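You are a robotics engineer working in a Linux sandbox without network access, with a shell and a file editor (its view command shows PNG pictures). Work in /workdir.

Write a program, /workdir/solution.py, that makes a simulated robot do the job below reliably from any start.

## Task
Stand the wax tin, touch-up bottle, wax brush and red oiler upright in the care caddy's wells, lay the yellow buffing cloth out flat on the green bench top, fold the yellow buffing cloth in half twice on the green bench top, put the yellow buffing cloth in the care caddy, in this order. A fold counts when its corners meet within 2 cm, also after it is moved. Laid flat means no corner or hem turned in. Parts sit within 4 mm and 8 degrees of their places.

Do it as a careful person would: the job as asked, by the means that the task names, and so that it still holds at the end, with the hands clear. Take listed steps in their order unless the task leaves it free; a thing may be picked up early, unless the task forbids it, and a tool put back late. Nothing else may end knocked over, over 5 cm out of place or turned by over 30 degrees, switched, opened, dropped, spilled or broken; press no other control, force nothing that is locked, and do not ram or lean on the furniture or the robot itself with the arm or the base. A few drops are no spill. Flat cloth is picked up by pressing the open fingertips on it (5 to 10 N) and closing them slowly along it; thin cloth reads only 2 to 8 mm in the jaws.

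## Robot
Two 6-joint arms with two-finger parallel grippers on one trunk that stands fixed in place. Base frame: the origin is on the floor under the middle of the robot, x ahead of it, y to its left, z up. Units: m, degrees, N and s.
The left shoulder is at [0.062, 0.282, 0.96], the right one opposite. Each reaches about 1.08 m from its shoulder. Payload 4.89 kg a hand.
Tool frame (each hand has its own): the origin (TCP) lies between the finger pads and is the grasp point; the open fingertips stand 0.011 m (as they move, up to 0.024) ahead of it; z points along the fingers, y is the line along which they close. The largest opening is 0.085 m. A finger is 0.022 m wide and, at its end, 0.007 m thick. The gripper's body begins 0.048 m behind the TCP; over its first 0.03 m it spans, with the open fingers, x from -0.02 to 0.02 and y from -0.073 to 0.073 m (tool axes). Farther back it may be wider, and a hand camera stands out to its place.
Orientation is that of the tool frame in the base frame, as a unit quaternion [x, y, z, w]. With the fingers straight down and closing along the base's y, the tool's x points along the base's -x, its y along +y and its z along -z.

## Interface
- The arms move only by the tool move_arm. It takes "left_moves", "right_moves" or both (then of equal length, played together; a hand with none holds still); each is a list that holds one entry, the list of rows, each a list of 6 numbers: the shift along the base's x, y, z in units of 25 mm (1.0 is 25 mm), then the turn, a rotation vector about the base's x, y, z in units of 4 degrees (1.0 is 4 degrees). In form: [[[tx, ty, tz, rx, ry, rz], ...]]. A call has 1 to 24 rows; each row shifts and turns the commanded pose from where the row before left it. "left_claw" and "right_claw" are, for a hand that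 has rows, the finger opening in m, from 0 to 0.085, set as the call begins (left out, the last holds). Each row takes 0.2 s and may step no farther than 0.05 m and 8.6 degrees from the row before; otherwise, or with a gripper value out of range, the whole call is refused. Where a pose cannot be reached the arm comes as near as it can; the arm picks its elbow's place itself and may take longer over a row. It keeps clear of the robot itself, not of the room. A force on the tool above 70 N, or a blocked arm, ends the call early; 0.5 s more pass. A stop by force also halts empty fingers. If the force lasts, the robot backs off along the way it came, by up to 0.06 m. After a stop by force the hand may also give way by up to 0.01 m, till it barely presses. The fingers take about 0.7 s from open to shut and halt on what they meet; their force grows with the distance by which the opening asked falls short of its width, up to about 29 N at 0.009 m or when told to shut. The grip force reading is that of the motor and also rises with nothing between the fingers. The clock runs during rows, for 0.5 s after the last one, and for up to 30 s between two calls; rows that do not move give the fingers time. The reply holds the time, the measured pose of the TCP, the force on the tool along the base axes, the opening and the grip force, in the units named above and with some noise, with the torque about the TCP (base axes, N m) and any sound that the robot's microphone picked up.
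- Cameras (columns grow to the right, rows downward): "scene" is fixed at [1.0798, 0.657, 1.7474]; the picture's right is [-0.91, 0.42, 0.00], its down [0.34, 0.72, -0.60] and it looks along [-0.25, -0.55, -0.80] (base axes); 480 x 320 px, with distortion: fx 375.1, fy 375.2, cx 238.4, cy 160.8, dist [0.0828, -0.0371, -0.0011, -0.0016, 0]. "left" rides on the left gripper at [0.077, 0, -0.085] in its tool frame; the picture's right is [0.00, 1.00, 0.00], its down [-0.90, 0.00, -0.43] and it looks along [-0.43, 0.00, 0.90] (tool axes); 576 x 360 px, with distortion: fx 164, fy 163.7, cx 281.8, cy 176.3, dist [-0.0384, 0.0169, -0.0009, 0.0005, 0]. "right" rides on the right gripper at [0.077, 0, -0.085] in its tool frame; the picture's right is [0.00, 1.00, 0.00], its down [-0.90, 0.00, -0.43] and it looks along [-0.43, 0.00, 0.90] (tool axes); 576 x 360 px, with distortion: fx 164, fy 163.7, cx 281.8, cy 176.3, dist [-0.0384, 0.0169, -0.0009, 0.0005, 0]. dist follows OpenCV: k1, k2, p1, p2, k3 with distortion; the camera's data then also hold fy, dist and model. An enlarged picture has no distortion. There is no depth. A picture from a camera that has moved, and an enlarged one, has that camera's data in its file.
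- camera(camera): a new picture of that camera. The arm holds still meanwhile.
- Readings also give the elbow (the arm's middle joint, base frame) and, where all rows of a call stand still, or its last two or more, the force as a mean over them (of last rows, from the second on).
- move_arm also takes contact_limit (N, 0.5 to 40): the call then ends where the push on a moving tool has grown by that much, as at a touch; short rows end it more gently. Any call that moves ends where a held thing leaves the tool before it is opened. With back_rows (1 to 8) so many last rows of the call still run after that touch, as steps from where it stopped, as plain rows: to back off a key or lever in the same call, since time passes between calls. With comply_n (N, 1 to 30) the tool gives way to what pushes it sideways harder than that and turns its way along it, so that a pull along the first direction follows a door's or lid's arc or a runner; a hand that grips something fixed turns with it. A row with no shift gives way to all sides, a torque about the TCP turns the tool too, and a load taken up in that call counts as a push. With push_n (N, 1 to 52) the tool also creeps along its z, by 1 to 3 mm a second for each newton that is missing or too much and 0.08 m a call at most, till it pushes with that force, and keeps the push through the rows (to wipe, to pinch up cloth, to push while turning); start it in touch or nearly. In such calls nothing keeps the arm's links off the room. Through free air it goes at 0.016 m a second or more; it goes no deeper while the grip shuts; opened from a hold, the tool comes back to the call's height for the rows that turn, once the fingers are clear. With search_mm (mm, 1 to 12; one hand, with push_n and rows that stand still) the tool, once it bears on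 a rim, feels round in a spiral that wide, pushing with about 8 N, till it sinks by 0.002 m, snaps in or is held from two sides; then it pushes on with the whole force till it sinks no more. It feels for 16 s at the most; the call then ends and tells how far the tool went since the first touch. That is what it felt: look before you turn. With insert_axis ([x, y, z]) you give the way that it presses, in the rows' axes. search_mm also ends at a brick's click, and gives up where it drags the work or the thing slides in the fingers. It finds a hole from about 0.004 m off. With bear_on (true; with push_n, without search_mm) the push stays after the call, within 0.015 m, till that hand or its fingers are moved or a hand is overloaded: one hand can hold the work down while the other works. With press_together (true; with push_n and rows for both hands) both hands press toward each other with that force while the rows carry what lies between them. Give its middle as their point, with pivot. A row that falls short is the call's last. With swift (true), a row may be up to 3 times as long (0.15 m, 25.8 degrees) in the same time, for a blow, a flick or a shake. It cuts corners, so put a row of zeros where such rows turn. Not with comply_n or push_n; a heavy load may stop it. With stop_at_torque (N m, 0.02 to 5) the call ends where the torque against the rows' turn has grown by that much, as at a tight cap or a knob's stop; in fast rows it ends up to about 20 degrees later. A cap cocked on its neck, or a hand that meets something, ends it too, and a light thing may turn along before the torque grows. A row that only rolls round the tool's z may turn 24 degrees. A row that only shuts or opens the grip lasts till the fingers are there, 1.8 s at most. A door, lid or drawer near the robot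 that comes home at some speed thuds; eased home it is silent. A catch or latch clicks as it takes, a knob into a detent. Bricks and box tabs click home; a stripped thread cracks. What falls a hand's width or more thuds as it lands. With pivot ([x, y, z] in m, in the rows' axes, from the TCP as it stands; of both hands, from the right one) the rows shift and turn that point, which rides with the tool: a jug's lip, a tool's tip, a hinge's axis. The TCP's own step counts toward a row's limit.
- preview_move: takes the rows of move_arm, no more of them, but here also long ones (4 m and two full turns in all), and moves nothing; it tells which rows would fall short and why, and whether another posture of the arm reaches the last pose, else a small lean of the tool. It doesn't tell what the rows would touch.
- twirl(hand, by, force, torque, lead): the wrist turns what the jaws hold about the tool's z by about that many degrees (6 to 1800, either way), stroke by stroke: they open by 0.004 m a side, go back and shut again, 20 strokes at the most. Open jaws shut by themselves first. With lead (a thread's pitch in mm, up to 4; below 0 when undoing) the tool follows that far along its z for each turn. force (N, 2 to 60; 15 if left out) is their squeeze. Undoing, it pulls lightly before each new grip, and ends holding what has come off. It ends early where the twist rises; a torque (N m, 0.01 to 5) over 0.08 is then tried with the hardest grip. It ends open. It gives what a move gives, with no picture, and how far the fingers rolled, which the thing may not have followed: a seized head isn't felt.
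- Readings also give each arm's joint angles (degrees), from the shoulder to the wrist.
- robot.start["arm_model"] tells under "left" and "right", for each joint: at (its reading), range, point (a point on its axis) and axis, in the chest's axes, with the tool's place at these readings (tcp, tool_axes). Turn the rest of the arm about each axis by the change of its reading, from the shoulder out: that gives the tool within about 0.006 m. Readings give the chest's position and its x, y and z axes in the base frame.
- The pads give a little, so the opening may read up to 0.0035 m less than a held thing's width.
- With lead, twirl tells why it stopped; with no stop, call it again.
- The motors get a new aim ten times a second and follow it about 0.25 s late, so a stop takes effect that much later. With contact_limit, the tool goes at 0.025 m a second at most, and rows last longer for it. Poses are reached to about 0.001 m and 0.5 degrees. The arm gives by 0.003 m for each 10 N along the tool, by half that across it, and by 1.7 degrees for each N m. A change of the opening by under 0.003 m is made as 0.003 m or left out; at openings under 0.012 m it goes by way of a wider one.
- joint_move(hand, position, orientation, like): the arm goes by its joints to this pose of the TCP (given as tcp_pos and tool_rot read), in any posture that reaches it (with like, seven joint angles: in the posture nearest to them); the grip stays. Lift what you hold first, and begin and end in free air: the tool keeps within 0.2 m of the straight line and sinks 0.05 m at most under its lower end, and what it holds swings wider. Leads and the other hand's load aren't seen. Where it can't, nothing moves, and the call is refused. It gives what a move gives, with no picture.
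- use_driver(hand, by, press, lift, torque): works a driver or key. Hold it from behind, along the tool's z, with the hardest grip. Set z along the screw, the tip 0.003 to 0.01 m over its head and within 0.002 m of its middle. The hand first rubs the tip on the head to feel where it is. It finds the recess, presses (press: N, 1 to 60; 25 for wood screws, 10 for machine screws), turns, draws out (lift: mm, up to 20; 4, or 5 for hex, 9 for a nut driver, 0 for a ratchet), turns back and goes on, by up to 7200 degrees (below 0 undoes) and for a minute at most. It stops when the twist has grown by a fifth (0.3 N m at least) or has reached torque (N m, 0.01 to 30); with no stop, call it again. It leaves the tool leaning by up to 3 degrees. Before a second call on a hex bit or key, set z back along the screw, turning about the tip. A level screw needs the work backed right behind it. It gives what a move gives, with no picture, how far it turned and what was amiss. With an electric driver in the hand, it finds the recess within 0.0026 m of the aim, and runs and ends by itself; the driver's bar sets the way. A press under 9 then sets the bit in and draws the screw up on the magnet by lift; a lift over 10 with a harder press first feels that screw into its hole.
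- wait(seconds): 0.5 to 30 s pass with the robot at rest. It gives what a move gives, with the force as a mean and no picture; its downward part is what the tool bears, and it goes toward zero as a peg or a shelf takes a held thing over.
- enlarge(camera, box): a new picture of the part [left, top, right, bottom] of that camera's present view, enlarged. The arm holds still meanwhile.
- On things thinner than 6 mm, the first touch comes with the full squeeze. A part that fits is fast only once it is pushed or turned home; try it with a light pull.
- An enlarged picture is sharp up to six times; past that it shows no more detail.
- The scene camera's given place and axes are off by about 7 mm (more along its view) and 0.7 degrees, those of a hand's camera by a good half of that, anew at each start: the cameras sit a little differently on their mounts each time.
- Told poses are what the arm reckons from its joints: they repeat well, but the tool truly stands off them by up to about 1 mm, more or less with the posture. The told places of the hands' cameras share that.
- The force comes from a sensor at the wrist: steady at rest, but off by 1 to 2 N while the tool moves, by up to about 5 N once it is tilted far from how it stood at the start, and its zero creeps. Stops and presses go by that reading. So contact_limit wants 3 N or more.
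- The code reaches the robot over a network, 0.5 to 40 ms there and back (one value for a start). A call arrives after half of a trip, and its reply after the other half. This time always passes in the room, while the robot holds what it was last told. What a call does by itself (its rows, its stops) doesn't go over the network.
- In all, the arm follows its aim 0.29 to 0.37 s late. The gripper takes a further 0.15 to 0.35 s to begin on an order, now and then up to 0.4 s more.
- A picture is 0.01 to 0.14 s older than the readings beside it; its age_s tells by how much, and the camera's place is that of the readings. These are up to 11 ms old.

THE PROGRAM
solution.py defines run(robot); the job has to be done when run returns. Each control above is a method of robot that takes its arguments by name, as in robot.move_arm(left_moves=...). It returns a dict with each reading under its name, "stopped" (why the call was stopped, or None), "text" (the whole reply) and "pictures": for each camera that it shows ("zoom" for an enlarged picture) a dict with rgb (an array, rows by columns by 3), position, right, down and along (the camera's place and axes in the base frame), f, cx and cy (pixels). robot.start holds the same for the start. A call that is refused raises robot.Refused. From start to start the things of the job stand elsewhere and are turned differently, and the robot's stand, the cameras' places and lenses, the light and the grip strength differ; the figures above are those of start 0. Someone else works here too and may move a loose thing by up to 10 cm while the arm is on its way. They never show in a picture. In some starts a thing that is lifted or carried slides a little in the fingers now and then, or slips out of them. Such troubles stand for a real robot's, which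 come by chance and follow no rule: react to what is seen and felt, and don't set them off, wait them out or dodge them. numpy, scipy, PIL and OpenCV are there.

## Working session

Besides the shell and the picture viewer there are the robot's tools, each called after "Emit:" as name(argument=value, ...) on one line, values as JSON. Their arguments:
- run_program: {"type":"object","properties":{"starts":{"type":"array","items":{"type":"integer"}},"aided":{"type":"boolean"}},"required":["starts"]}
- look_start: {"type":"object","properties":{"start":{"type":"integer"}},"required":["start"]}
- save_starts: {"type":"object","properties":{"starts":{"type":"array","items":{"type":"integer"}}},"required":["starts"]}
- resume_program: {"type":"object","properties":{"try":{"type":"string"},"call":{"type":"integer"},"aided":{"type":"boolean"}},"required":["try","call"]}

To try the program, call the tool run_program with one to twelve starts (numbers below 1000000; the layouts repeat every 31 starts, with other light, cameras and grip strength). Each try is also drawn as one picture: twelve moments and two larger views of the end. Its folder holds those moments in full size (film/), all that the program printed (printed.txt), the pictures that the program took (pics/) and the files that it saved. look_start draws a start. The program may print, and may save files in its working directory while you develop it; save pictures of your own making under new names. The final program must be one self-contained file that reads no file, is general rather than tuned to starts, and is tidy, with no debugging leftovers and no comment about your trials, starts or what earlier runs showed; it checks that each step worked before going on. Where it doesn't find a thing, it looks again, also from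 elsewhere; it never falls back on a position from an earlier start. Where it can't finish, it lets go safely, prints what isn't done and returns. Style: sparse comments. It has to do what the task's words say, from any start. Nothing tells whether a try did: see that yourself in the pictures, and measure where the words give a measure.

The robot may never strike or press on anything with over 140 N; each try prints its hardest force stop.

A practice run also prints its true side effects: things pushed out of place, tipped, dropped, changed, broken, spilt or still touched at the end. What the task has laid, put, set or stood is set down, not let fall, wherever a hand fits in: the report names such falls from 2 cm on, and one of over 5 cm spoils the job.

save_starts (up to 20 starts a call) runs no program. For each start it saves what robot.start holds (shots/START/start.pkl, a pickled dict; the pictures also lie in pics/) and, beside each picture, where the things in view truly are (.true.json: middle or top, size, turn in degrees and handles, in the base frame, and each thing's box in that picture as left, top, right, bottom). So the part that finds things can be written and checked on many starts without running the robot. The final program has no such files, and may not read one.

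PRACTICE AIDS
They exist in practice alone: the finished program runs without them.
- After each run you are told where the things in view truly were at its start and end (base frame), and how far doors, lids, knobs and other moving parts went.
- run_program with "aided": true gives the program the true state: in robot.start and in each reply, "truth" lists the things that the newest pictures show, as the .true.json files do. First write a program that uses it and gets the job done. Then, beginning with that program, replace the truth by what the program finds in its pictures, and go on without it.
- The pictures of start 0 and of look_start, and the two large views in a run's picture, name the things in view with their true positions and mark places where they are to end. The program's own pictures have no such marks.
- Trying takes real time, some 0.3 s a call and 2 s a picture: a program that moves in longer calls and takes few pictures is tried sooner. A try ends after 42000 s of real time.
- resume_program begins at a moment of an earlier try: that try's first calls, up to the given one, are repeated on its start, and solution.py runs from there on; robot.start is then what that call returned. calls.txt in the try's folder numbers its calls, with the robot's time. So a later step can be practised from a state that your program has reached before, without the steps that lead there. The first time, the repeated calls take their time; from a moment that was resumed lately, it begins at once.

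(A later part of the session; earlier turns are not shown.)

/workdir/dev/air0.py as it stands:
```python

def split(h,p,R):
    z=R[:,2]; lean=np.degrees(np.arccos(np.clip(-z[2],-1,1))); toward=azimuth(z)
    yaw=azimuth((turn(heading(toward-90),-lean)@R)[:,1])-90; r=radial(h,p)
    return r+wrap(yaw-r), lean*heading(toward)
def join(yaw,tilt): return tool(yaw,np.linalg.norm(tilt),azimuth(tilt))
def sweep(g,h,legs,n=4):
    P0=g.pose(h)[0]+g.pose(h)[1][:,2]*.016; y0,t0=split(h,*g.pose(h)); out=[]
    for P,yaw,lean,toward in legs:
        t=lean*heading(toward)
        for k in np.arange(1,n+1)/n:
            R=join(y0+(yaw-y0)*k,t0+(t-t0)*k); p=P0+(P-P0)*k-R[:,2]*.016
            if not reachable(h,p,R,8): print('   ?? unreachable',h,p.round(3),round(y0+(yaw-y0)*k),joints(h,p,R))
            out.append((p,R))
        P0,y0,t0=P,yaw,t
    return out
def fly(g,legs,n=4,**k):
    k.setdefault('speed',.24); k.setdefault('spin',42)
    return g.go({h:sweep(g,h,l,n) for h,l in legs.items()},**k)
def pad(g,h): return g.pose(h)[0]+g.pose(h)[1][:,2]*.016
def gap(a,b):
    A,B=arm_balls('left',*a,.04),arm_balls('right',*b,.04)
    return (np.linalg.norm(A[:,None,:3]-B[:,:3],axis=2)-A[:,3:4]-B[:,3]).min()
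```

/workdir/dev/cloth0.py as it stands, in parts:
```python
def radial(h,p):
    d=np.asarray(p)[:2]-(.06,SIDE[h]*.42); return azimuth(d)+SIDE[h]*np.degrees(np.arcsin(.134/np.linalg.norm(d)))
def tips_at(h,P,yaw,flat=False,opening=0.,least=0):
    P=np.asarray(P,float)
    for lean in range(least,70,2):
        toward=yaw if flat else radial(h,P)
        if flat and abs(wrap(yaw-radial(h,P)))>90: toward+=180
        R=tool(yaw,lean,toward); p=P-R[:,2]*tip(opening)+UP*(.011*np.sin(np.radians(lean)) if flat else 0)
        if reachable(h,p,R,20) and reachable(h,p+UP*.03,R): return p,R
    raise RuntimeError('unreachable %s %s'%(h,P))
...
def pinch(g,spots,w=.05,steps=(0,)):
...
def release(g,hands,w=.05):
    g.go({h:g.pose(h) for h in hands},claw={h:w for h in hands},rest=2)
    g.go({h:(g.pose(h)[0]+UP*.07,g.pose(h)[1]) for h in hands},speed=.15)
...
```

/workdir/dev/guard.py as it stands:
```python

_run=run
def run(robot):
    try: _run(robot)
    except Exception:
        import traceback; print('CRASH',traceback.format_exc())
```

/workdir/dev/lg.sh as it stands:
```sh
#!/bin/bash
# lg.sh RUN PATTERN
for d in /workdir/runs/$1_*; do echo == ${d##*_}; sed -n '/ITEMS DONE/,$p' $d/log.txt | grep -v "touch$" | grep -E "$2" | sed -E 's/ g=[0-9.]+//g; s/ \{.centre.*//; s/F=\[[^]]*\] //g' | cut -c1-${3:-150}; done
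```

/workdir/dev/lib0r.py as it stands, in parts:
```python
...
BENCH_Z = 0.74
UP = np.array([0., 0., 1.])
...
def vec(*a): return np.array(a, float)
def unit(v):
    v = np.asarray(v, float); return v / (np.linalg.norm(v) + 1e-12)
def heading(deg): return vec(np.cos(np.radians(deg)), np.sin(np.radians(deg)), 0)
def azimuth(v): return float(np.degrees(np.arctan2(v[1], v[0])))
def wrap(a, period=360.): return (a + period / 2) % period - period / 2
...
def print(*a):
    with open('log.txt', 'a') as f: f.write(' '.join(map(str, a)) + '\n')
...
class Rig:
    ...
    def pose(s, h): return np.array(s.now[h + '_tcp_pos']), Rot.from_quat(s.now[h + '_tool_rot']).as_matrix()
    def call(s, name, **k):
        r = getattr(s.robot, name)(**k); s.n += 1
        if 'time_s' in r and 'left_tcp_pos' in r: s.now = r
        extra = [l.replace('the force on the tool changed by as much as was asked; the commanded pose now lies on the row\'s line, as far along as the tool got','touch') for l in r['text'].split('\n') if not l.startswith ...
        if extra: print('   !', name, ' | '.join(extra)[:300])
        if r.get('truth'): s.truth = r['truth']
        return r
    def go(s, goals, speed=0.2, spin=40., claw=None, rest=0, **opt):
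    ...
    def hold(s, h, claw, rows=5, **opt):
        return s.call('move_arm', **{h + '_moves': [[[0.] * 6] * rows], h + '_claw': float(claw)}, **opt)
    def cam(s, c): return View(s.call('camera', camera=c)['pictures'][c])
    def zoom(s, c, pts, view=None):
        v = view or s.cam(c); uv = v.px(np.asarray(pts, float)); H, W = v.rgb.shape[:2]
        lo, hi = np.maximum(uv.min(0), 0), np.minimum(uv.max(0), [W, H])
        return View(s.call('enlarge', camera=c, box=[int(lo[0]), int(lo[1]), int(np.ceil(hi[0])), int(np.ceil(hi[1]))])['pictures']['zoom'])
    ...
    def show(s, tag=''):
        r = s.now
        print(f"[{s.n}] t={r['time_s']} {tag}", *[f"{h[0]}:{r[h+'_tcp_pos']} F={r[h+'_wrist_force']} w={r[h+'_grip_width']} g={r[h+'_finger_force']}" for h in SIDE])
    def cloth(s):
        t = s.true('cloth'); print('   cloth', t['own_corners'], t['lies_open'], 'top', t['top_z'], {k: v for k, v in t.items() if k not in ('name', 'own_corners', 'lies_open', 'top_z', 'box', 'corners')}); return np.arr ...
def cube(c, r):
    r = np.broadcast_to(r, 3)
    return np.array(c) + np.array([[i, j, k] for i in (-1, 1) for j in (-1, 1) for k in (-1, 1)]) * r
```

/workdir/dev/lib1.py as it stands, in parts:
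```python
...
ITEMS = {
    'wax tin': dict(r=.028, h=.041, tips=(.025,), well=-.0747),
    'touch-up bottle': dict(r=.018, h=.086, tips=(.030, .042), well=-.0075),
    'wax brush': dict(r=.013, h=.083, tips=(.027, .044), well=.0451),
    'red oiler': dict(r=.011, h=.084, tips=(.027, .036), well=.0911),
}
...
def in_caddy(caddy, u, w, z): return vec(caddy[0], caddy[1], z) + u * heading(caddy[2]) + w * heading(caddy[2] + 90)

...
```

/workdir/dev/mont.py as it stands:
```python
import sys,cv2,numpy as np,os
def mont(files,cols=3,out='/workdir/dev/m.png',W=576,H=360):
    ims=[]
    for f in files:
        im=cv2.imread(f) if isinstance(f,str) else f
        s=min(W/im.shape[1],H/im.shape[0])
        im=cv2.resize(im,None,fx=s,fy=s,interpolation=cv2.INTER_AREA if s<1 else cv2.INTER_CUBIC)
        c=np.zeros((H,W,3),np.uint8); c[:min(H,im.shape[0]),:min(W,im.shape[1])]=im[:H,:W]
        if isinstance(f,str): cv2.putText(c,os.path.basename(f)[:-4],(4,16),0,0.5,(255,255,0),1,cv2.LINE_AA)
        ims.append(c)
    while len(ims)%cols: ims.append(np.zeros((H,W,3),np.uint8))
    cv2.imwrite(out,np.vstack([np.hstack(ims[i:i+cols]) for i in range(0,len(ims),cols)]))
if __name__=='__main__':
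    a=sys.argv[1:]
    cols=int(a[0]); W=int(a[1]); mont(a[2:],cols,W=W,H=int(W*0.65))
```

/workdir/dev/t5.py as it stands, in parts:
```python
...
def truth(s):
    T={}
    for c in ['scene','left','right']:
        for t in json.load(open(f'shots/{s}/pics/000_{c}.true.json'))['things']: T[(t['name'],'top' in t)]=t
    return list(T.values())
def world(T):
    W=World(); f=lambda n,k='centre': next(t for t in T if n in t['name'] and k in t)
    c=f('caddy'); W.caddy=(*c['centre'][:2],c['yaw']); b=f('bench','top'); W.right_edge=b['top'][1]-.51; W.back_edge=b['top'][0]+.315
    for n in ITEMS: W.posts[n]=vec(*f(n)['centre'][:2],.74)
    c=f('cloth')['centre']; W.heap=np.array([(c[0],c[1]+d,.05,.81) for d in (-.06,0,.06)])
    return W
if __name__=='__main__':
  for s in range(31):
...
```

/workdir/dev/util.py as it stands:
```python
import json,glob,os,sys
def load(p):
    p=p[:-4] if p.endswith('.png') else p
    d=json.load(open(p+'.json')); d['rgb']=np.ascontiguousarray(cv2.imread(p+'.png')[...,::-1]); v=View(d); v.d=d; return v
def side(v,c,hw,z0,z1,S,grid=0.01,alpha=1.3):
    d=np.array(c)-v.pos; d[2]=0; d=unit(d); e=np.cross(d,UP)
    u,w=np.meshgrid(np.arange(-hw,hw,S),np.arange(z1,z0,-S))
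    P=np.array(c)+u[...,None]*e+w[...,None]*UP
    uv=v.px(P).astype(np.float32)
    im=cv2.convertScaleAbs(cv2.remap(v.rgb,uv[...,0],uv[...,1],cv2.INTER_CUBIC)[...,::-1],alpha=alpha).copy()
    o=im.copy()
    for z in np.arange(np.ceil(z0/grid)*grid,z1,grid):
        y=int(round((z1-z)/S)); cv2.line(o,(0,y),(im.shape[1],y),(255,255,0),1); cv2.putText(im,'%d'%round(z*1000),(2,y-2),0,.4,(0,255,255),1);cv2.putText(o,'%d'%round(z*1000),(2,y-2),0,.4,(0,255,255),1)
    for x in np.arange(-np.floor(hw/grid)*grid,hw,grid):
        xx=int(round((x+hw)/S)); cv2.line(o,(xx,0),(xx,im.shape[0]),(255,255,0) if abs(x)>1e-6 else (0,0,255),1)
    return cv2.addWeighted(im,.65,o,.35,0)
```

Emit:
run_program(starts=[0,3,6,22], aided=true)

```text
start 0: the program ran to its end; ended at 141 s after 93 calls; force stops 2, the hardest at 186 N; side effects: none; picture: runs/010_start0/film.png
truly, at the start (base frame, m): care caddy middle [0.886, -0.219, 0.753], turned 78.0 degrees; small wax tin middle [0.764, -0.012, 0.76], turned 125.0 degrees; touch-up bottle middle [0.763, 0.406, 0.783], turned -152.0 degrees; wax brush middle [0.685, 0.385, 0.782], turned -161.0 degrees; red oiler middle [0.689, 0.136, 0.782], turned -166.0 degrees; yellow buffing cloth middle [0.849, 0.241, 0.761], its own corners [[0.796, 0.24, 0.741], [0.845, 0.138, 0.742], [0.79, 0.226, 0.768], [0.847, 0.356, 0.741]], 17% lying open; green bench top top [0.92, -0.025, 0.74], turned -90.0 degrees; care caddy top [0.923, -0.227, 0.746], turned 78.0 degrees; model drawer middle [0.704, 0.645, 0.765], turned -93.0 degrees
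truly, at the end (base frame, m): care caddy middle [0.886, -0.219, 0.753], turned 78.0 degrees; small wax tin middle [0.763, -0.269, 0.766], turned 131.0 degrees; touch-up bottle middle [0.776, -0.205, 0.789], turned -152.0 degrees; wax brush middle [0.788, -0.152, 0.788], turned 69.0 degrees; red oiler middle [0.797, -0.107, 0.788], turned -166.0 degrees; yellow buffing cloth middle [0.785, 0.356, 0.758], its own corners [[0.765, 0.371, 0.741], [0.839, 0.269, 0.741], [0.834, 0.348, 0.776], [0.676, 0.416, 0.741]], 19% lying open; green bench top top [0.92, -0.025, 0.74], turned -90.0 degrees; care caddy top [0.923, -0.227, 0.746], turned 78.0 degrees; model drawer middle [0.704, 0.645, 0.765], turned -93.0 degrees; bed slat middle [0.89, 0.67, 0.753], turned -90.0 degrees; slat rest middle [0.89, 0.69, 0.745], turned -90.0 degrees; model drawer middle [0.704, 0.775, 0.765], turned -88.0 degrees; bed slat middle [0.89, 0.711, 0.753], turned -90.0 degrees; bed slat middle [0.89, 0.752, 0.753], turned -90.0 degrees; bed slat middle [0.89, 0.793, 0.753], turned -90.0 degrees

start 3: the program ran to its end; ended at 115 s after 74 calls; force stops 2, the hardest at 141 N; side effects: none; picture: runs/010_start3/film.png
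truly, at the start (base frame, m): care caddy middle [0.815, -0.25, 0.753], turned -145.0 degrees; small wax tin middle [0.67, 0.159, 0.76], turned -170.0 degrees; touch-up bottle middle [0.708, 0.278, 0.783], turned 1.0 degrees; wax brush middle [0.761, 0.132, 0.782], turned 140.0 degrees; red oiler middle [0.625, -0.032, 0.782], turned -84.0 degrees; yellow buffing cloth middle [0.904, 0.194, 0.765], its own corners [[0.852, 0.199, 0.741], [0.899, 0.082, 0.743], [0.844, 0.18, 0.766], [0.879, 0.253, 0.741]], 16% lying open; green bench top top [0.92, -0.125, 0.74], turned -90.0 degrees; care caddy top [0.793, -0.219, 0.746], turned -145.0 degrees; model drawer middle [0.704, 0.545, 0.765], turned -93.0 degrees
truly, at the end (base frame, m): care caddy middle [0.815, -0.25, 0.753], turned -145.0 degrees; small wax tin middle [0.939, -0.296, 0.766], turned -170.0 degrees; touch-up bottle middle [0.884, -0.335, 0.789], turned -18.0 degrees; wax brush middle [0.84, -0.366, 0.787], turned 140.0 degrees; red oiler middle [0.804, -0.392, 0.788], turned -84.0 degrees; yellow buffing cloth middle [0.801, 0.25, 0.754], its own corners [[0.765, 0.188, 0.754], [0.94, 0.19, 0.753], [0.798, 0.231, 0.779], [0.684, 0.294, 0.741]], 24% lying open; green bench top top [0.92, -0.125, 0.74], turned -90.0 degrees; care caddy top [0.793, -0.219, 0.746], turned -145.0 degrees; model drawer middle [0.704, 0.545, 0.765], turned -93.0 degrees; bed slat middle [0.89, 0.488, 0.753], turned -90.0 degrees; bed slat middle [0.89, 0.529, 0.753], turned -90.0 degrees; bed slat middle [0.89, 0.57, 0.753], turned -90.0 degrees; slat rest middle [0.89, 0.59, 0.745], turned -90.0 degrees; model drawer middle [0.704, 0.675, 0.765], turned -88.0 degrees; bed slat middle [0.89, 0.611, 0.753], turned -90.0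 degrees

start 6: the program ran to its end; ended at 130 s after 83 calls; force stops 0; side effects: none; picture: runs/010_start6/film.png
truly, at the start (base frame, m): care caddy middle [0.856, -0.24, 0.753], turned 152.0 degrees; small wax tin middle [0.75, 0.026, 0.76], turned -52.0 degrees; touch-up bottle middle [0.649, -0.04, 0.783], turned 78.0 degrees; wax brush middle [0.717, 0.256, 0.782], turned 127.0 degrees; red oiler middle [0.712, 0.106, 0.782], turned -29.0 degrees; yellow buffing cloth middle [0.918, 0.22, 0.761], its own corners [[0.855, 0.235, 0.741], [0.872, 0.13, 0.741], [0.864, 0.193, 0.782], [0.98, 0.361, 0.741]], 18% lying open; green bench top top [0.92, -0.125, 0.74], turned -90.0 degrees; care caddy top [0.873, -0.206, 0.746], turned 152.0 degrees; model drawer middle [0.704, 0.545, 0.765], turned -93.0 degrees
truly, at the end (base frame, m): care caddy middle [0.856, -0.24, 0.753], turned 152.0 degrees; small wax tin middle [0.871, -0.371, 0.766], turned -55.0 degrees; touch-up bottle middle [0.81, -0.341, 0.789], turned 78.0 degrees; wax brush middle [0.764, -0.316, 0.788], turned 86.0 degrees; red oiler middle [0.723, -0.294, 0.788], turned -28.0 degrees; yellow buffing cloth middle [0.891, 0.198, 0.747], its own corners [[0.919, 0.287, 0.745], [0.727, 0.338, 0.741], [0.933, 0.302, 0.741], [0.951, -0.015, 0.746]], 42% lying open; green bench top top [0.92, -0.125, 0.74], turned -90.0 degrees; care caddy top [0.873, -0.206, 0.746], turned 152.0 degrees; bed slat middle [0.89, 0.488, 0.753], turned -90.0 degrees

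start 22: the program ran to its end; ended at 148 s after 84 calls; force stops 0; side effects: none; picture: runs/010_start22/film.png
truly, at the start (base frame, m): care caddy middle [0.93, -0.376, 0.753], turned 9.0 degrees; small wax tin middle [0.853, -0.122, 0.76], turned -27.0 degrees; touch-up bottle middle [0.657, -0.01, 0.783], turned -74.0 degrees; wax brush middle [0.786, -0.008, 0.782], turned -133.0 degrees; red oiler middle [0.798, 0.095, 0.782], turned 92.0 degrees; yellow buffing cloth middle [0.879, 0.166, 0.761], its own corners [[0.815, 0.143, 0.741], [0.896, 0.077, 0.741], [0.837, 0.112, 0.781], [0.906, 0.279, 0.741]], 19% lying open; green bench top top [0.92, -0.125, 0.74], turned -90.0 degrees; care caddy top [0.937, -0.413, 0.746], turned 9.0 degrees
truly, at the end (base frame, m): care caddy middle [0.929, -0.376, 0.753], turned 10.0 degrees; small wax tin middle [0.837, -0.281, 0.766], turned -26.0 degrees; touch-up bottle middle [0.902, -0.269, 0.789], turned -73.0 degrees; wax brush middle [0.954, -0.26, 0.788], turned -142.0 degrees; red oiler middle [0.997, -0.251, 0.788], turned 92.0 degrees; yellow buffing cloth middle [0.918, 0.221, 0.749], its own corners [[0.97, 0.309, 0.761], [0.833, 0.324, 0.788], [0.863, 0.274, 0.741], [0.952, 0.017, 0.761]], 35% lying open; green bench top top [0.92, -0.125, 0.74], turned -90.0 degrees; care caddy top [0.935, -0.414, 0.746], turned 10.0 degrees; bed slat middle [0.89, 0.488, 0.753], turned -90.0 degrees
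```

```bash
cd /workdir && bash dev/lg.sh 010 . 170
```

```text
== start0
ITEMS DONE real 79.50743913650513 57
   cloth [[0.796, 0.24, 0.741], [0.845, 0.138, 0.742], [0.79, 0.226, 0.768], [0.847, 0.356, 0.741]] 0.17 top 0.802
[60] t=107.0 heap l:[0.8497, 0.2406, 0.7787] w=0.008 r:[0.5499, -0.3002, 1.0503] w=0.0316
   cloth [[0.799, 0.209, 1.127], [0.832, 0.179, 1.159], [0.776, 0.222, 1.234], [0.735, 0.216, 1.054]] 0.1 top 1.269
   cloth [[0.799, 0.211, 0.996], [0.832, 0.181, 1.027], [0.776, 0.223, 1.102], [0.736, 0.218, 0.922]] 0.1 top 1.137
   cloth [[0.799, 0.211, 0.996], [0.832, 0.181, 1.027], [0.776, 0.223, 1.102], [0.735, 0.217, 0.923]] 0.1 top 1.137
[71] t=119.8 A l:[0.7528, 0.2475, 1.1258] w=0.0052 r:[0.7218, 0.2076, 0.9371] w=0.0
   ?? unreachable left [0.55  0.309 1.02 ] -15 [-2.03219153e+01  3.41565474e+01  1.48121095e+02  2.72277643e+02
  5.46780847e+01 -4.87778617e-11]
   cloth [[0.765, 0.371, 0.741], [0.839, 0.269, 0.741], [0.834, 0.348, 0.776], [0.676, 0.416, 0.741]] 0.19 top 0.801
   drop 0.5587985427482208
   adj 0 r 0.126 az 90 dz -0.559
   adj 2 r 0.124 az 56 dz -0.524
   ! move_arm right hand out of reach, approached as far as the arm can: row 4 (row 4: joint 6 at its end (1 is at the shoulder); short by 0.0 m and 9.0 degrees)
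   ! move_arm right hand out of reach, approached as far as the arm can: row 1 (row 1: joint 6 at its end (1 is at the shoulder); short by 0.0 m and 8.0 degrees)
   ! move_arm right hand out of reach, approached as far as the arm can: row 1 (row 1: joint 6 at its end (1 is at the shoulder); short by 0.0 m and 8.0 degrees)
   ! move_arm right hand out of reach, approached as far as the arm can: row 1 (row 1: joint 6 at its end (1 is at the shoulder); short by 0.0 m and 8.0 degrees)
   cloth [[0.765, 0.371, 0.741], [0.839, 0.269, 0.741], [0.834, 0.348, 0.776], [0.676, 0.416, 0.741]] 0.19 top 0.801
   take 0 -50.0
   ?? unreachable left [0.582 0.349 0.951] -24 [-31.18833945  46.2577846  140.47968439 271.36081675  35.42541929
  -4.59535247]
   ?? unreachable left [0.65  0.428 0.812] -41 [-40.02998402  67.47678048 113.37579177 250.69606738   9.0688555
 -19.71472338]
   ?? unreachable left [0.684 0.468 0.741] -50 [ -41.28777821   55.48142515  101.1466989    66.62812406    1.28777821
 -180.        ]
   ! move_arm left hand out of reach, approached as far as the arm can: row 8 (row 8: the arm can't take that pose from this posture; short by 0.015 m and 2.0 degrees) | 
   cloth [[0.765, 0.371, 0.741], [0.839, 0.269, 0.741], [0.834, 0.348, 0.776], [0.676, 0.416, 0.741]] 0.19 top 0.801
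   ?? unreachable left [0.766 0.369 0.749] -50 [-2.74388753e+01  8.20444543e+01  7.85902201e+01  2.50634674e+02
  1.25611247e+01 -3.54026240e-10]
   ! move_arm stopped in row 3 (left hand): the force on the tool passed its limit at 70 N (the readings are from after the stop); the commanded pose is now the measured 
[92] t=141.2 B l:[0.6706, 0.441, 0.7683] w=0.0 r:[0.7493, 0.2428, 1.3008] w=0.0
== start22
ITEMS DONE real 80.59734082221985 41
   cloth [[0.815, 0.143, 0.741], [0.896, 0.077, 0.741], [0.837, 0.112, 0.781], [0.906, 0.279, 0.741]] 0.19 top 0.802
[44] t=95.0 heap l:[0.8786, 0.1661, 0.7769] w=0.0112 r:[0.5501, -0.2986, 1.0502] w=0.0316
   cloth [[0.812, 0.124, 1.091], [0.85, 0.099, 1.166], [0.778, 0.119, 1.293], [0.744, 0.145, 1.049]] 0.11 top 1.293
   cloth [[0.81, 0.126, 0.962], [0.849, 0.1, 1.037], [0.777, 0.119, 1.165], [0.74, 0.144, 0.921]] 0.11 top 1.165
   cloth [[0.81, 0.126, 0.962], [0.85, 0.101, 1.037], [0.777, 0.119, 1.165], [0.739, 0.144, 0.922]] 0.11 top 1.165
[55] t=107.7 A l:[0.7524, 0.147, 1.1306] w=0.0072 r:[0.7255, 0.1344, 0.9363] w=0.002
   cloth [[0.736, 0.159, 0.99], [0.801, 0.18, 0.849], [0.806, 0.175, 1.001], [0.769, 0.159, 1.316]] 0.13 top 1.316
   drop 0.45087045097047707
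   adj 0 r 0.032 az 154 dz -0.310
   adj 2 r 0.051 az 36 dz -0.299
   cloth [[0.731, 0.152, 0.991], [0.798, 0.196, 0.849], [0.791, 0.189, 0.993], [0.767, 0.161, 1.316]] 0.14 top 1.316
   take 0 -11.479114743651053
   cloth [[0.729, 0.146, 0.991], [0.796, 0.196, 0.849], [0.794, 0.186, 0.994], [0.767, 0.16, 1.316]] 0.14 top 1.316
[74] t=130.0 B l:[0.7312, 0.1456, 0.9994] w=0.0032 r:[0.7556, 0.1325, 1.3008] w=0.002
[77] t=136.5 stretch 0.315 l:[0.6622, 0.3049, 1.0858] w=0.0032 r:[0.6568, -0.0232, 1.0809] w=0.002
   cloth [[0.662, 0.315, 1.081], [0.624, 0.332, 0.917], [0.677, 0.28, 0.943], [0.67, 0.007, 1.073]] 0.18 top 1.088
   cloth [[0.94, 0.313, 0.776], [0.834, 0.325, 0.788], [0.863, 0.274, 0.741], [0.951, 0.008, 0.768]] 0.32 top 0.788
FLAT? 84
   cloth [[0.97, 0.309, 0.761], [0.833, 0.324, 0.788], [0.863, 0.274, 0.741], [0.952, 0.017, 0.761]] 0.35 top 0.788
real 318.50750970840454
== start3
ITEMS DONE real 59.757606983184814 40
   cloth [[0.852, 0.199, 0.741], [0.899, 0.082, 0.743], [0.844, 0.18, 0.766], [0.879, 0.253, 0.741]] 0.16 top 0.809
[43] t=81.5 heap l:[0.9039, 0.1947, 0.7798] w=0.0099 r:[0.5504, -0.2997, 1.0503] w=0.0325
   cloth [[0.778, 0.101, 1.176], [0.849, 0.11, 1.231], [0.768, 0.113, 1.232], [0.811, 0.139, 1.072]] 0.09 top 1.289
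   cloth [[0.776, 0.103, 1.029], [0.847, 0.111, 1.082], [0.767, 0.113, 1.084], [0.809, 0.14, 0.924]] 0.09 top 1.141
   cloth [[0.776, 0.104, 1.029], [0.847, 0.111, 1.082], [0.767, 0.113, 1.084], [0.808, 0.141, 0.923]] 0.09 top 1.141
[54] t=94.0 A l:[0.7522, 0.1471, 1.1085] w=0.0088 r:[0.7952, 0.1317, 0.9369] w=0.0
   cloth [[0.765, 0.188, 0.754], [0.94, 0.19, 0.753], [0.798, 0.231, 0.779], [0.684, 0.294, 0.741]] 0.24 top 0.786
   drop 0.5591719802366403
   adj 0 r 0.043 az 90 dz -0.546
   adj 2 r 0.092 az 69 dz -0.521
   cloth [[0.765, 0.188, 0.754], [0.94, 0.19, 0.753], [0.798, 0.231, 0.779], [0.684, 0.294, 0.741]] 0.24 top 0.786
   take 0 -50.0
   ?? unreachable left [0.583 0.228 0.954] -24 [ -7.72006596  45.42431102 137.87637323 269.7171494   58.57759225
  -2.07397894]
   ?? unreachable left [0.616 0.247 0.888] -33 [-15.27269582  56.24456365 128.80821413 268.94763503  42.25198258
  -4.5267339 ]
   ! move_arm stopped in row 8 (left hand): the force on the tool passed its limit at 139 N (the readings are from after the stop); the commanded pose is now the measured
   cloth [[0.765, 0.188, 0.754], [0.94, 0.19, 0.753], [0.798, 0.231, 0.779], [0.684, 0.294, 0.741]] 0.24 top 0.786
   ! move_arm stopped in row 4 (left hand): the force on the tool passed its limit at 141 N (the readings are from after the stop); the commanded pose is now the measured
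[73] t=115.3 B l:[0.6585, 0.2584, 0.8056] w=0.0 r:[0.7582, 0.1305, 1.3] w=0.0
== start6
ITEMS DONE real 57.03368353843689 40
   cloth [[0.855, 0.235, 0.741], [0.872, 0.13, 0.741], [0.864, 0.193, 0.782], [0.98, 0.361, 0.741]] 0.18 top 0.806
[43] t=78.0 heap l:[0.9182, 0.2199, 0.7766] w=0.004 r:[0.5498, -0.3001, 1.0499] w=0.0324
   cloth [[0.802, 0.066, 1.07], [0.798, 0.059, 1.171], [0.773, 0.125, 1.242], [0.766, 0.133, 1.021]] 0.1 top 1.293
   cloth [[0.804, 0.069, 0.97], [0.797, 0.061, 1.071], [0.773, 0.125, 1.143], [0.769, 0.14, 0.921]] 0.1 top 1.194
   cloth [[0.802, 0.065, 0.972], [0.798, 0.06, 1.072], [0.773, 0.125, 1.143], [0.767, 0.134, 0.921]] 0.1 top 1.193
[54] t=90.6 A l:[0.7526, 0.147, 1.1597] w=0.0036 r:[0.7544, 0.1252, 0.9348] w=0.0016
   cloth [[0.748, 0.209, 1.001], [0.817, 0.102, 0.844], [0.824, 0.195, 0.992], [0.768, 0.155, 1.312]] 0.14 top 1.312
   drop 0.4560416505335195
   adj 0 r 0.066 az 105 dz -0.299
   adj 2 r 0.076 az 40 dz -0.308
   cloth [[0.73, 0.194, 1.0], [0.832, 0.126, 0.844], [0.795, 0.224, 0.993], [0.762, 0.153, 1.312]] 0.14 top 1.312
   take 0 -50.0
   ?? unreachable left [0.649 0.291 1.   ] -50 [-2.52171698e+01  4.29503759e+01  1.18244970e+02  2.51195346e+02
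  1.47828302e+01 -2.91138911e-10]
   cloth [[0.707, 0.181, 1.0], [0.834, 0.146, 0.844], [0.775, 0.217, 0.99], [0.763, 0.153, 1.312]] 0.14 top 1.312
[73] t=112.8 B l:[0.7089, 0.1789, 1.0077] w=0.0024 r:[0.7585, 0.1299, 1.3001] w=0.0016
[76] t=118.8 stretch 0.267 l:[0.6616, 0.2809, 1.0851] w=0.0024 r:[0.658, 0.0007, 1.0811] w=0.0016
   cloth [[0.662, 0.287, 1.087], [0.656, 0.34, 0.824], [0.693, 0.297, 0.998], [0.669, 0.023, 1.074]] 0.14 top 1.087
   cloth [[0.939, 0.286, 0.784], [0.727, 0.338, 0.741], [0.933, 0.303, 0.741], [0.948, 0.025, 0.769]] 0.4 top 0.784
FLAT? 83
   cloth [[0.919, 0.287, 0.745], [0.727, 0.338, 0.741], [0.933, 0.302, 0.741], [0.951, -0.015, 0.746]] 0.42 top 0.771
real 284.8442301750183
```

```bash
cd /workdir && for s in 0 3 6 22; do ls runs/010_start$s/pics/*.png | grep -E "zoom|right" | grep -v 000_ | head -4 | tail -3; done > /tmp/f.txt; cat /tmp/f.txt | tr '\n' ' '; python3 dev/mont.py 3 480 $(cat /tmp/f.txt)
```

```text
runs/010_start0/pics/080_right.png runs/010_start0/pics/081_zoom.png runs/010_start0/pics/085_right.png runs/010_start3/pics/058_right.png runs/010_start3/pics/059_zoom.png runs/010_start3/pics/063_right.png runs/010_start6/pics/057_right.png runs/010_start6/pics/058_zoom.png runs/010_start6/pics/062_right.png runs/010_start22/pics/061_right.png runs/010_start22/pics/062_zoom.png runs/010_start22/pics/066_right.png 
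```

View /workdir/dev/m.png

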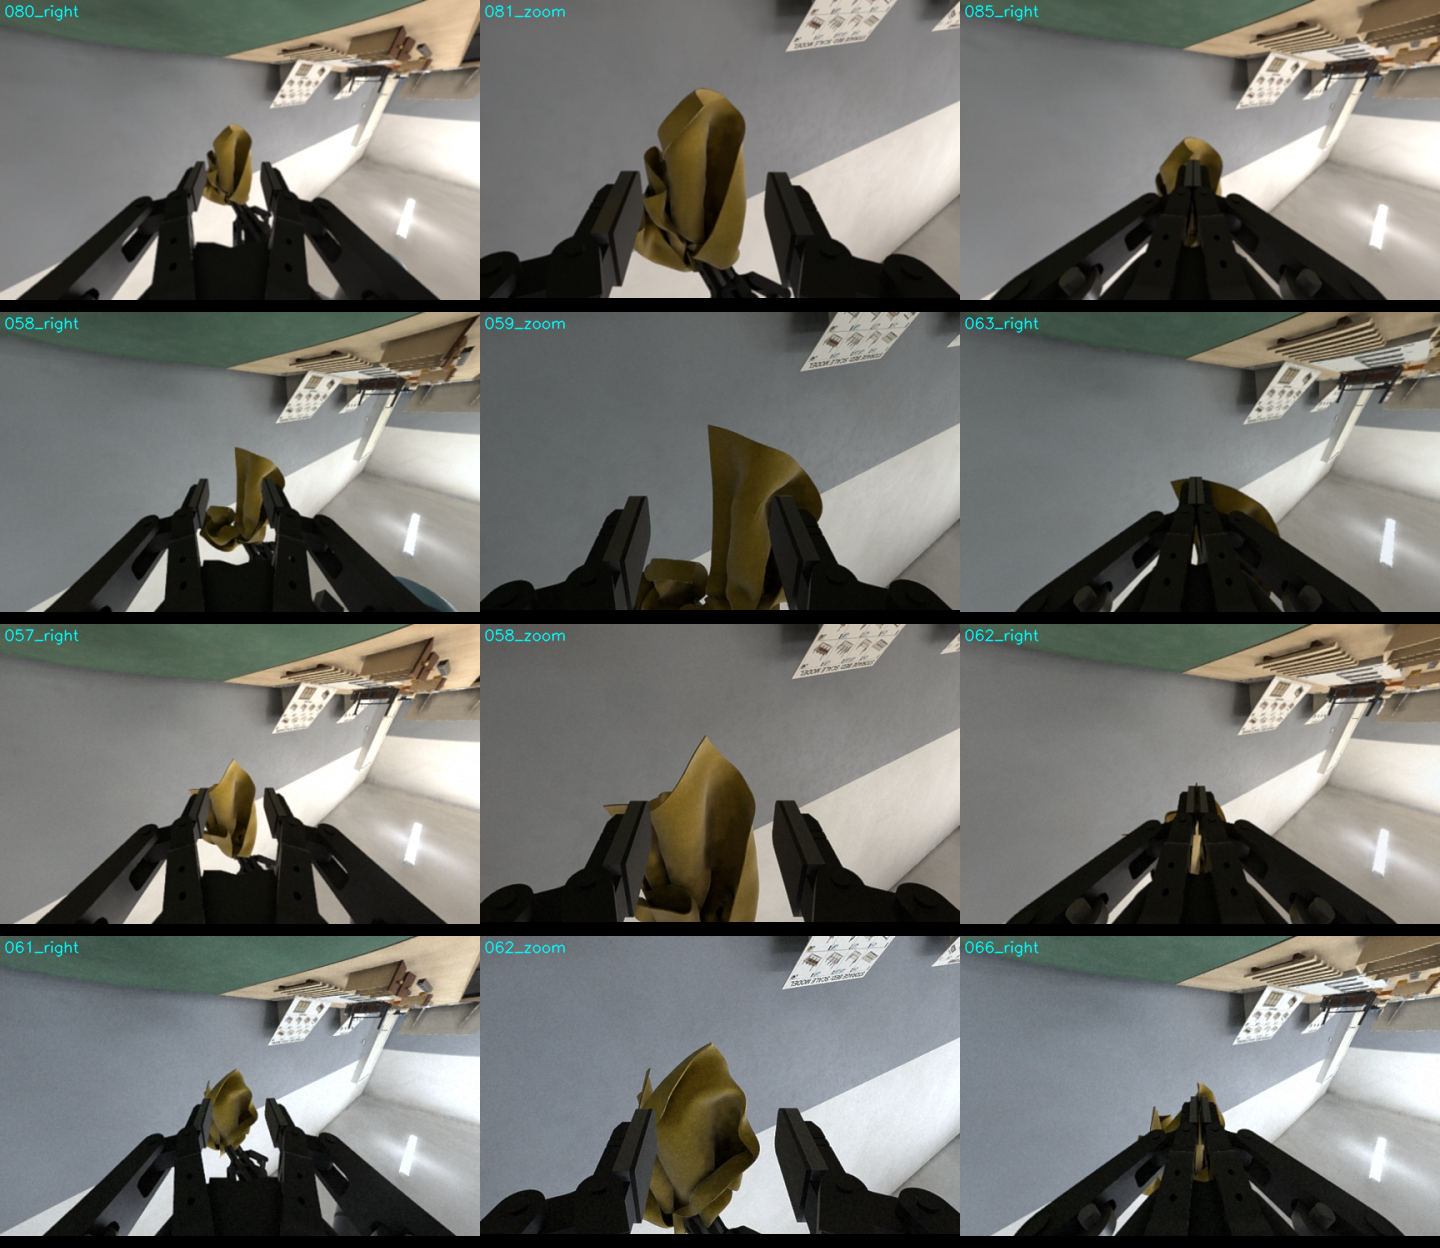

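```bash
cd /workdir
tail -2 runs/008_start6/calls.txt; tail -2 runs/008_start3/calls.txt; tail -3 runs/008_start6/log.txt | cut -c1-200
cat > dev/e7.py <<'E'
def peek(g,h,c,r=.06,yaw=0):
    fly(g,{h:[(vec(c[0],c[1],BENCH_Z+.09)+.05*heading(yaw),yaw,12,radial(h,c))]},2,claw={h:.085})
    return g.zoom(h,cube(vec(c[0],c[1],BENCH_Z),[r,r,0]))
def up(g,h,z=.06): g.go({h:(g.pose(h)[0]+UP*z,g.pose(h)[1])})
def press(g,h,c,yaw,w,n=6):
    a,b=[tips_at(h,vec(c[0],c[1],BENCH_Z+z),yaw,True,opening=w) for z in (.05,.008)]
    g.go({h:[a,b]},claw={h:w}); g.go({h:(b[0]-UP*.012,b[1])},contact_limit=4); g.hold(h,w,2,push_n=n); g.show('press')
def run(robot):
    g=Rig(robot); print('ITEMS DONE'); g.cam('scene'); C=g.cloth()
    h='left'
    c=C[np.argmax(C@vec(-1,1,0))]; m=C.mean(0); d=unit((m-c)*[1,1,0]); yaw=wrap(azimuth(d)-90,180)
    peek(g,h,c)
    pinch(g,{h:(c+d*.010,yaw)},w=.03); up(g,h,.03); g.zoom(h,cube(c,.05)); g.cloth(); up(g,h,-.028); release(g,[h],.04); peek(g,h,c); C=g.cloth()
    g.call('wait',seconds=15); peek(g,h,c); C=g.cloth()
    c=C[np.argmax(C@vec(-1,1,0))]
    press(g,h,c+d*.012,yaw,0); up(g,h); peek(g,h,c); g.cloth()
    c2=m+vec(-.02,.04,0); peek(g,h,c2)
    pinch(g,{h:(c2,0)},w=.04); release(g,[h],.04); peek(g,h,c2); g.cloth()
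    press(g,h,c2,0,0); up(g,h); peek(g,h,c2); C=g.cloth()
    c=C[np.argmax(C@vec(1,1,0))]; d=unit((m-c)*[1,1,0]); peek(g,h,c)
    yaw=wrap(azimuth(d)-90,180)
    press(g,h,c+d*.02,yaw,0); g.hold(h,.06,6,push_n=4); up(g,h); peek(g,h,c); g.cloth()
E
cat dev/lib0r.py dev/lib1.py dev/aided_items.py dev/cloth0.py dev/air0.py dev/e7.py dev/guard.py > solution.py
python3 dev/mock.py 3; grep -v cloth /tmp/mock/log.txt | cut -c1-200 | head
```

```text
85 140.0 s camera
86 140.1 s enlarge
130 230.3 s camera
131 230.3 s enlarge
FLAT? 86
   cloth [[0.746, 0.089, 0.741], [0.952, 0.041, 0.741], [0.95, 0.33, 0.75], [0.627, 0.288, 0.743]] 0.68 top 0.78 {'centre': [0.809, 0.16, 0.747]}
real 350.67096042633057
sim 51.200000000000124
ITEMS DONE
   ! move_arm touch
[8] t=6.3 pinch l:[0.8776, 0.2431, 0.7712] F=[0.0, 0.0, 0.0] w=0.002 g=0.0 r:[0.6196, -0.2203, 1.0388] F=[0.0, 0.0, 0.0] w=0.085 g=0.1
   ! move_arm touch
[24] t=29.6 press l:[0.8774, 0.2411, 0.7717] F=[0.0, 0.0, 0.0] w=0.002 g=0.0 r:[0.6196, -0.2203, 1.0388] F=[0.0, 0.0, 0.0] w=0.085 g=0.1
   ! move_arm touch
[35] t=36.1 pinch l:[0.8485, 0.2185, 0.7703] F=[0.0, 0.0, 0.0] w=0.002 g=0.0 r:[0.6196, -0.2203, 1.0388] F=[0.0, 0.0, 0.0] w=0.085 g=0.1
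   ! move_arm touch
[43] t=42.1 press l:[0.8485, 0.2185, 0.7717] F=[0.0, 0.0, 0.0] w=0.002 g=0.0 r:[0.6196, -0.2203, 1.0388] F=[0.0, 0.0, 0.0] w=0.085 g=0.1
   ! move_arm touch
```

Emit:
resume_program(try="008_start6", call=84, aided=true)

```text
start 6: the program ran to its end; ended at 217 s after 58 calls; force stops 0; side effects: none; picture: runs/011_start6/film.png
truly, at the start (base frame, m): care caddy middle [0.856, -0.24, 0.753], turned 152.0 degrees; small wax tin middle [0.75, 0.026, 0.76], turned -52.0 degrees; touch-up bottle middle [0.649, -0.04, 0.783], turned 78.0 degrees; wax brush middle [0.717, 0.256, 0.782], turned 127.0 degrees; red oiler middle [0.712, 0.106, 0.782], turned -29.0 degrees; yellow buffing cloth middle [0.918, 0.22, 0.761], its own corners [[0.855, 0.235, 0.741], [0.872, 0.13, 0.741], [0.864, 0.193, 0.782], [0.98, 0.361, 0.741]], 18% lying open; green bench top top [0.92, -0.125, 0.74], turned -90.0 degrees; care caddy top [0.873, -0.206, 0.746], turned 152.0 degrees; model drawer middle [0.704, 0.545, 0.765], turned -93.0 degrees
truly, at the end (base frame, m): care caddy middle [0.856, -0.24, 0.753], turned 152.0 degrees; small wax tin middle [0.87, -0.372, 0.766], turned -53.0 degrees; touch-up bottle middle [0.81, -0.341, 0.789], turned 78.0 degrees; wax brush middle [0.765, -0.317, 0.788], turned 86.0 degrees; red oiler middle [0.724, -0.294, 0.788], turned -28.0 degrees; yellow buffing cloth middle [0.8, 0.171, 0.746], its own corners [[0.738, 0.089, 0.741], [0.947, 0.052, 0.741], [0.906, 0.334, 0.745], [0.642, 0.299, 0.744]], 66% lying open; green bench top top [0.92, -0.125, 0.74], turned -90.0 degrees; care caddy top [0.873, -0.206, 0.746], turned 152.0 degrees; bed slat middle [0.89, 0.488, 0.753], turned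 -90.0 degrees; bed slat middle [0.89, 0.529, 0.753], turned -90.0 degrees; bed slat middle [0.89, 0.57, 0.753], turned -90.0 degrees; slat rest middle [0.89, 0.59, 0.745], turned -90.0 degrees; bed slat middle [0.89, 0.611, 0.753], turned -90.0 degrees; bed slat middle [0.89, 0.652, 0.753], turned -90.0 degrees; model drawer middle [0.704, 0.545, 0.765], turned -93.0 degrees; bed slat middle [0.89, 0.693, 0.753], turned -90.0 degrees
```

```bash
cd /workdir && bash dev/lg.sh 011 . 170; python3 dev/mont.py 4 420 runs/011*/pics/*zoom.png
```

```text
== start6
ITEMS DONE
   cloth [[0.746, 0.089, 0.741], [0.952, 0.041, 0.741], [0.95, 0.33, 0.75], [0.627, 0.288, 0.743]] 0.68 top 0.78
[8] t=149.3 pinch l:[0.6364, 0.283, 0.7649] w=0.0016 r:[0.7043, -0.1648, 1.0244] w=0.05
   cloth [[0.738, 0.092, 0.741], [0.952, 0.042, 0.741], [0.944, 0.338, 0.741], [0.635, 0.281, 0.786]] 0.73 top 0.786
   cloth [[0.738, 0.092, 0.741], [0.952, 0.042, 0.741], [0.944, 0.338, 0.741], [0.62, 0.289, 0.744]] 0.74 top 0.773
   cloth [[0.738, 0.092, 0.741], [0.952, 0.042, 0.741], [0.944, 0.338, 0.741], [0.62, 0.289, 0.744]] 0.74 top 0.773
[24] t=177.9 press l:[0.6313, 0.2829, 0.7647] w=0.0 r:[0.7043, -0.1647, 1.0244] w=0.05
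   cloth [[0.738, 0.092, 0.741], [0.952, 0.042, 0.741], [0.944, 0.338, 0.741], [0.62, 0.289, 0.744]] 0.74 top 0.773
[35] t=194.4 pinch l:[0.7994, 0.2267, 0.7646] w=0.0028 r:[0.7042, -0.1648, 1.0245] w=0.05
   cloth [[0.738, 0.089, 0.741], [0.947, 0.052, 0.741], [0.918, 0.347, 0.742], [0.642, 0.299, 0.744]] 0.67 top 0.77
[43] t=203.7 press l:[0.7993, 0.2269, 0.7642] w=0.0 r:[0.7042, -0.1648, 1.0245] w=0.05
   cloth [[0.738, 0.089, 0.741], [0.947, 0.052, 0.741], [0.919, 0.348, 0.742], [0.642, 0.299, 0.744]] 0.67 top 0.77
[53] t=212.1 press l:[0.9091, 0.3307, 0.7646] w=0.0 r:[0.7042, -0.1648, 1.0245] w=0.05
   cloth [[0.738, 0.089, 0.741], [0.947, 0.052, 0.741], [0.906, 0.334, 0.745], [0.642, 0.299, 0.744]] 0.66 top 0.77
```

View /workdir/dev/m.png

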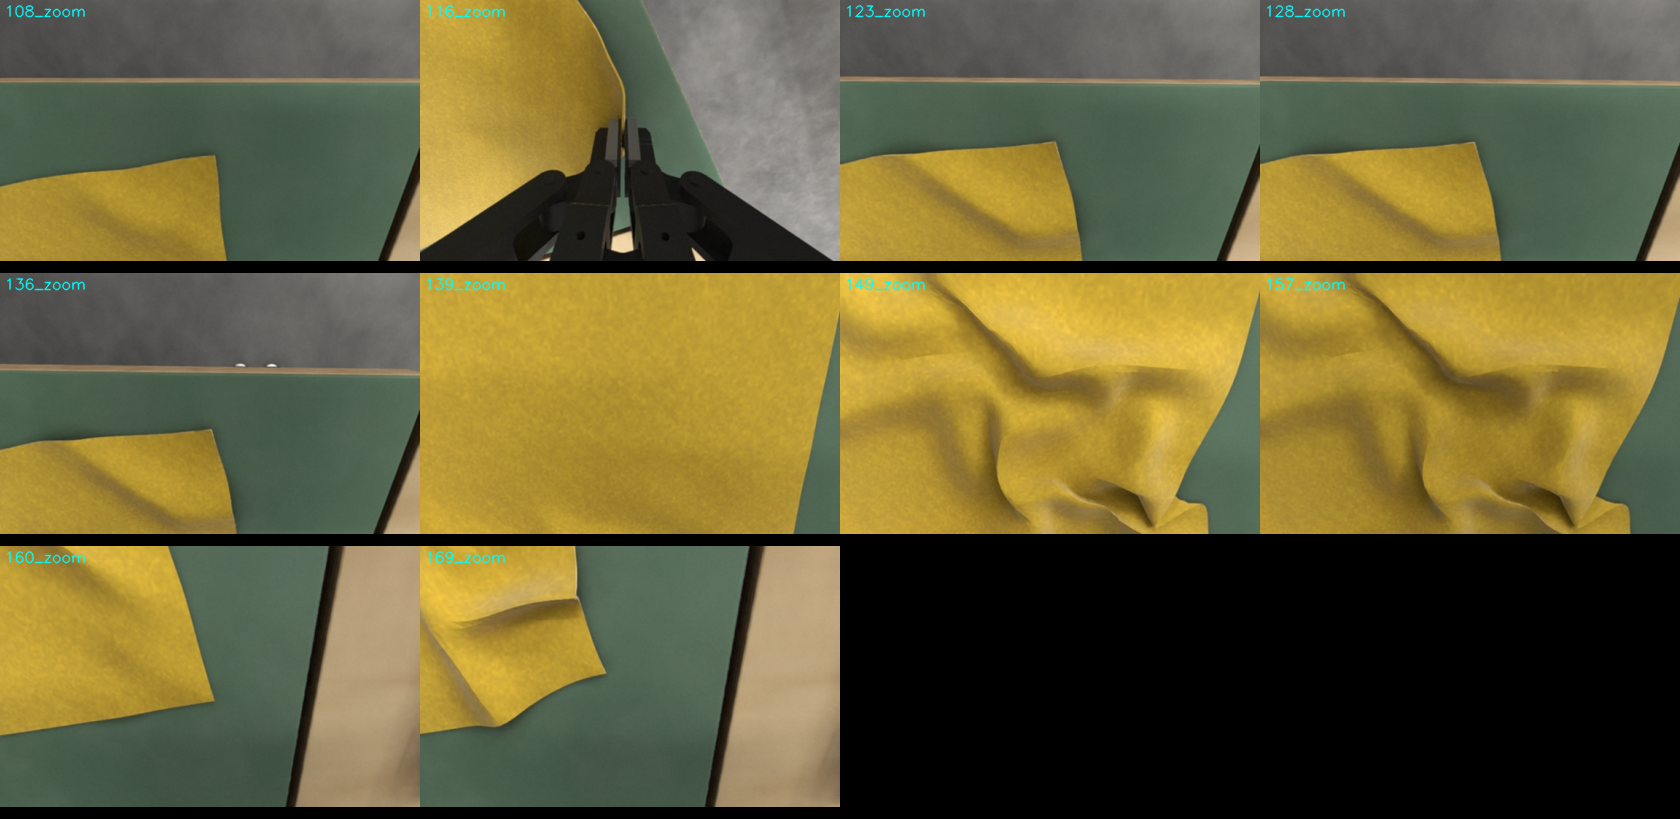

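```bash
cd /workdir
cat > dev/t8.py <<'E'
exec(open('dev/t5.py').read().split("if __name__")[0])
import pickle
im=np.zeros((4*260,8*200,3),np.uint8)
for s in range(31):
    T=truth(s); W=world(T); o=np.array([s%8*200,s//8*260])
    px=lambda P:(o+np.c_[(np.atleast_2d(P)[:,0]-.55)*250,(.5-np.atleast_2d(P)[:,1])*230]).astype(np.int32)
    B=np.array([[W.back_edge-.63,W.right_edge],[W.back_edge,W.right_edge],[W.back_edge,W.right_edge+1.02],[W.back_edge-.63,W.right_edge+1.02]])
    cv2.fillPoly(im,[px(B)],(60,90,50))
    C=np.array([in_caddy(W.caddy,a*.112,b*.15,0) for a,b in ((1,1),(1,-1),(-1,-1),(-1,1))]); cv2.fillPoly(im,[px(C)],(120,160,200))
    for n in ITEMS:
        cv2.circle(im,tuple(px(W.posts[n])[0]),int(ITEMS[n]['r']*250),(255,255,255),-1); cv2.circle(im,tuple(px(in_caddy(W.caddy,ITEMS[n]['well'],.11,0))[0]),int(ITEMS[n]['r']*250),(0,0,0),-1)
    t=next(t for t in T if 'cloth' in t['name']); cv2.fillPoly(im,[px(np.array(t['corners']))],(0,200,220))
    for k,c in enumerate(t['own_corners']): cv2.circle(im,tuple(px(np.array(c))[0]),2,[(0,0,255),(255,0,0),(0,0,0),(255,0,255)][k],-1)
    cv2.putText(im,'%d gap %.2f'%(s,W.right_edge+1.02-C[:,1].max()),tuple(o+[30,250]),0,.5,(255,255,255))
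    a=np.linspace(0,1.2,30); cv2.polylines(im,[px(np.c_[.06+.976*np.cos(a),-.42+.976*np.sin(a)][(.06+.976*np.cos(a))>.6])],False,(0,255,0))
cv2.imwrite('dev/m.png',im)
E
python3 dev/t8.py
```

```text
(no output)
```

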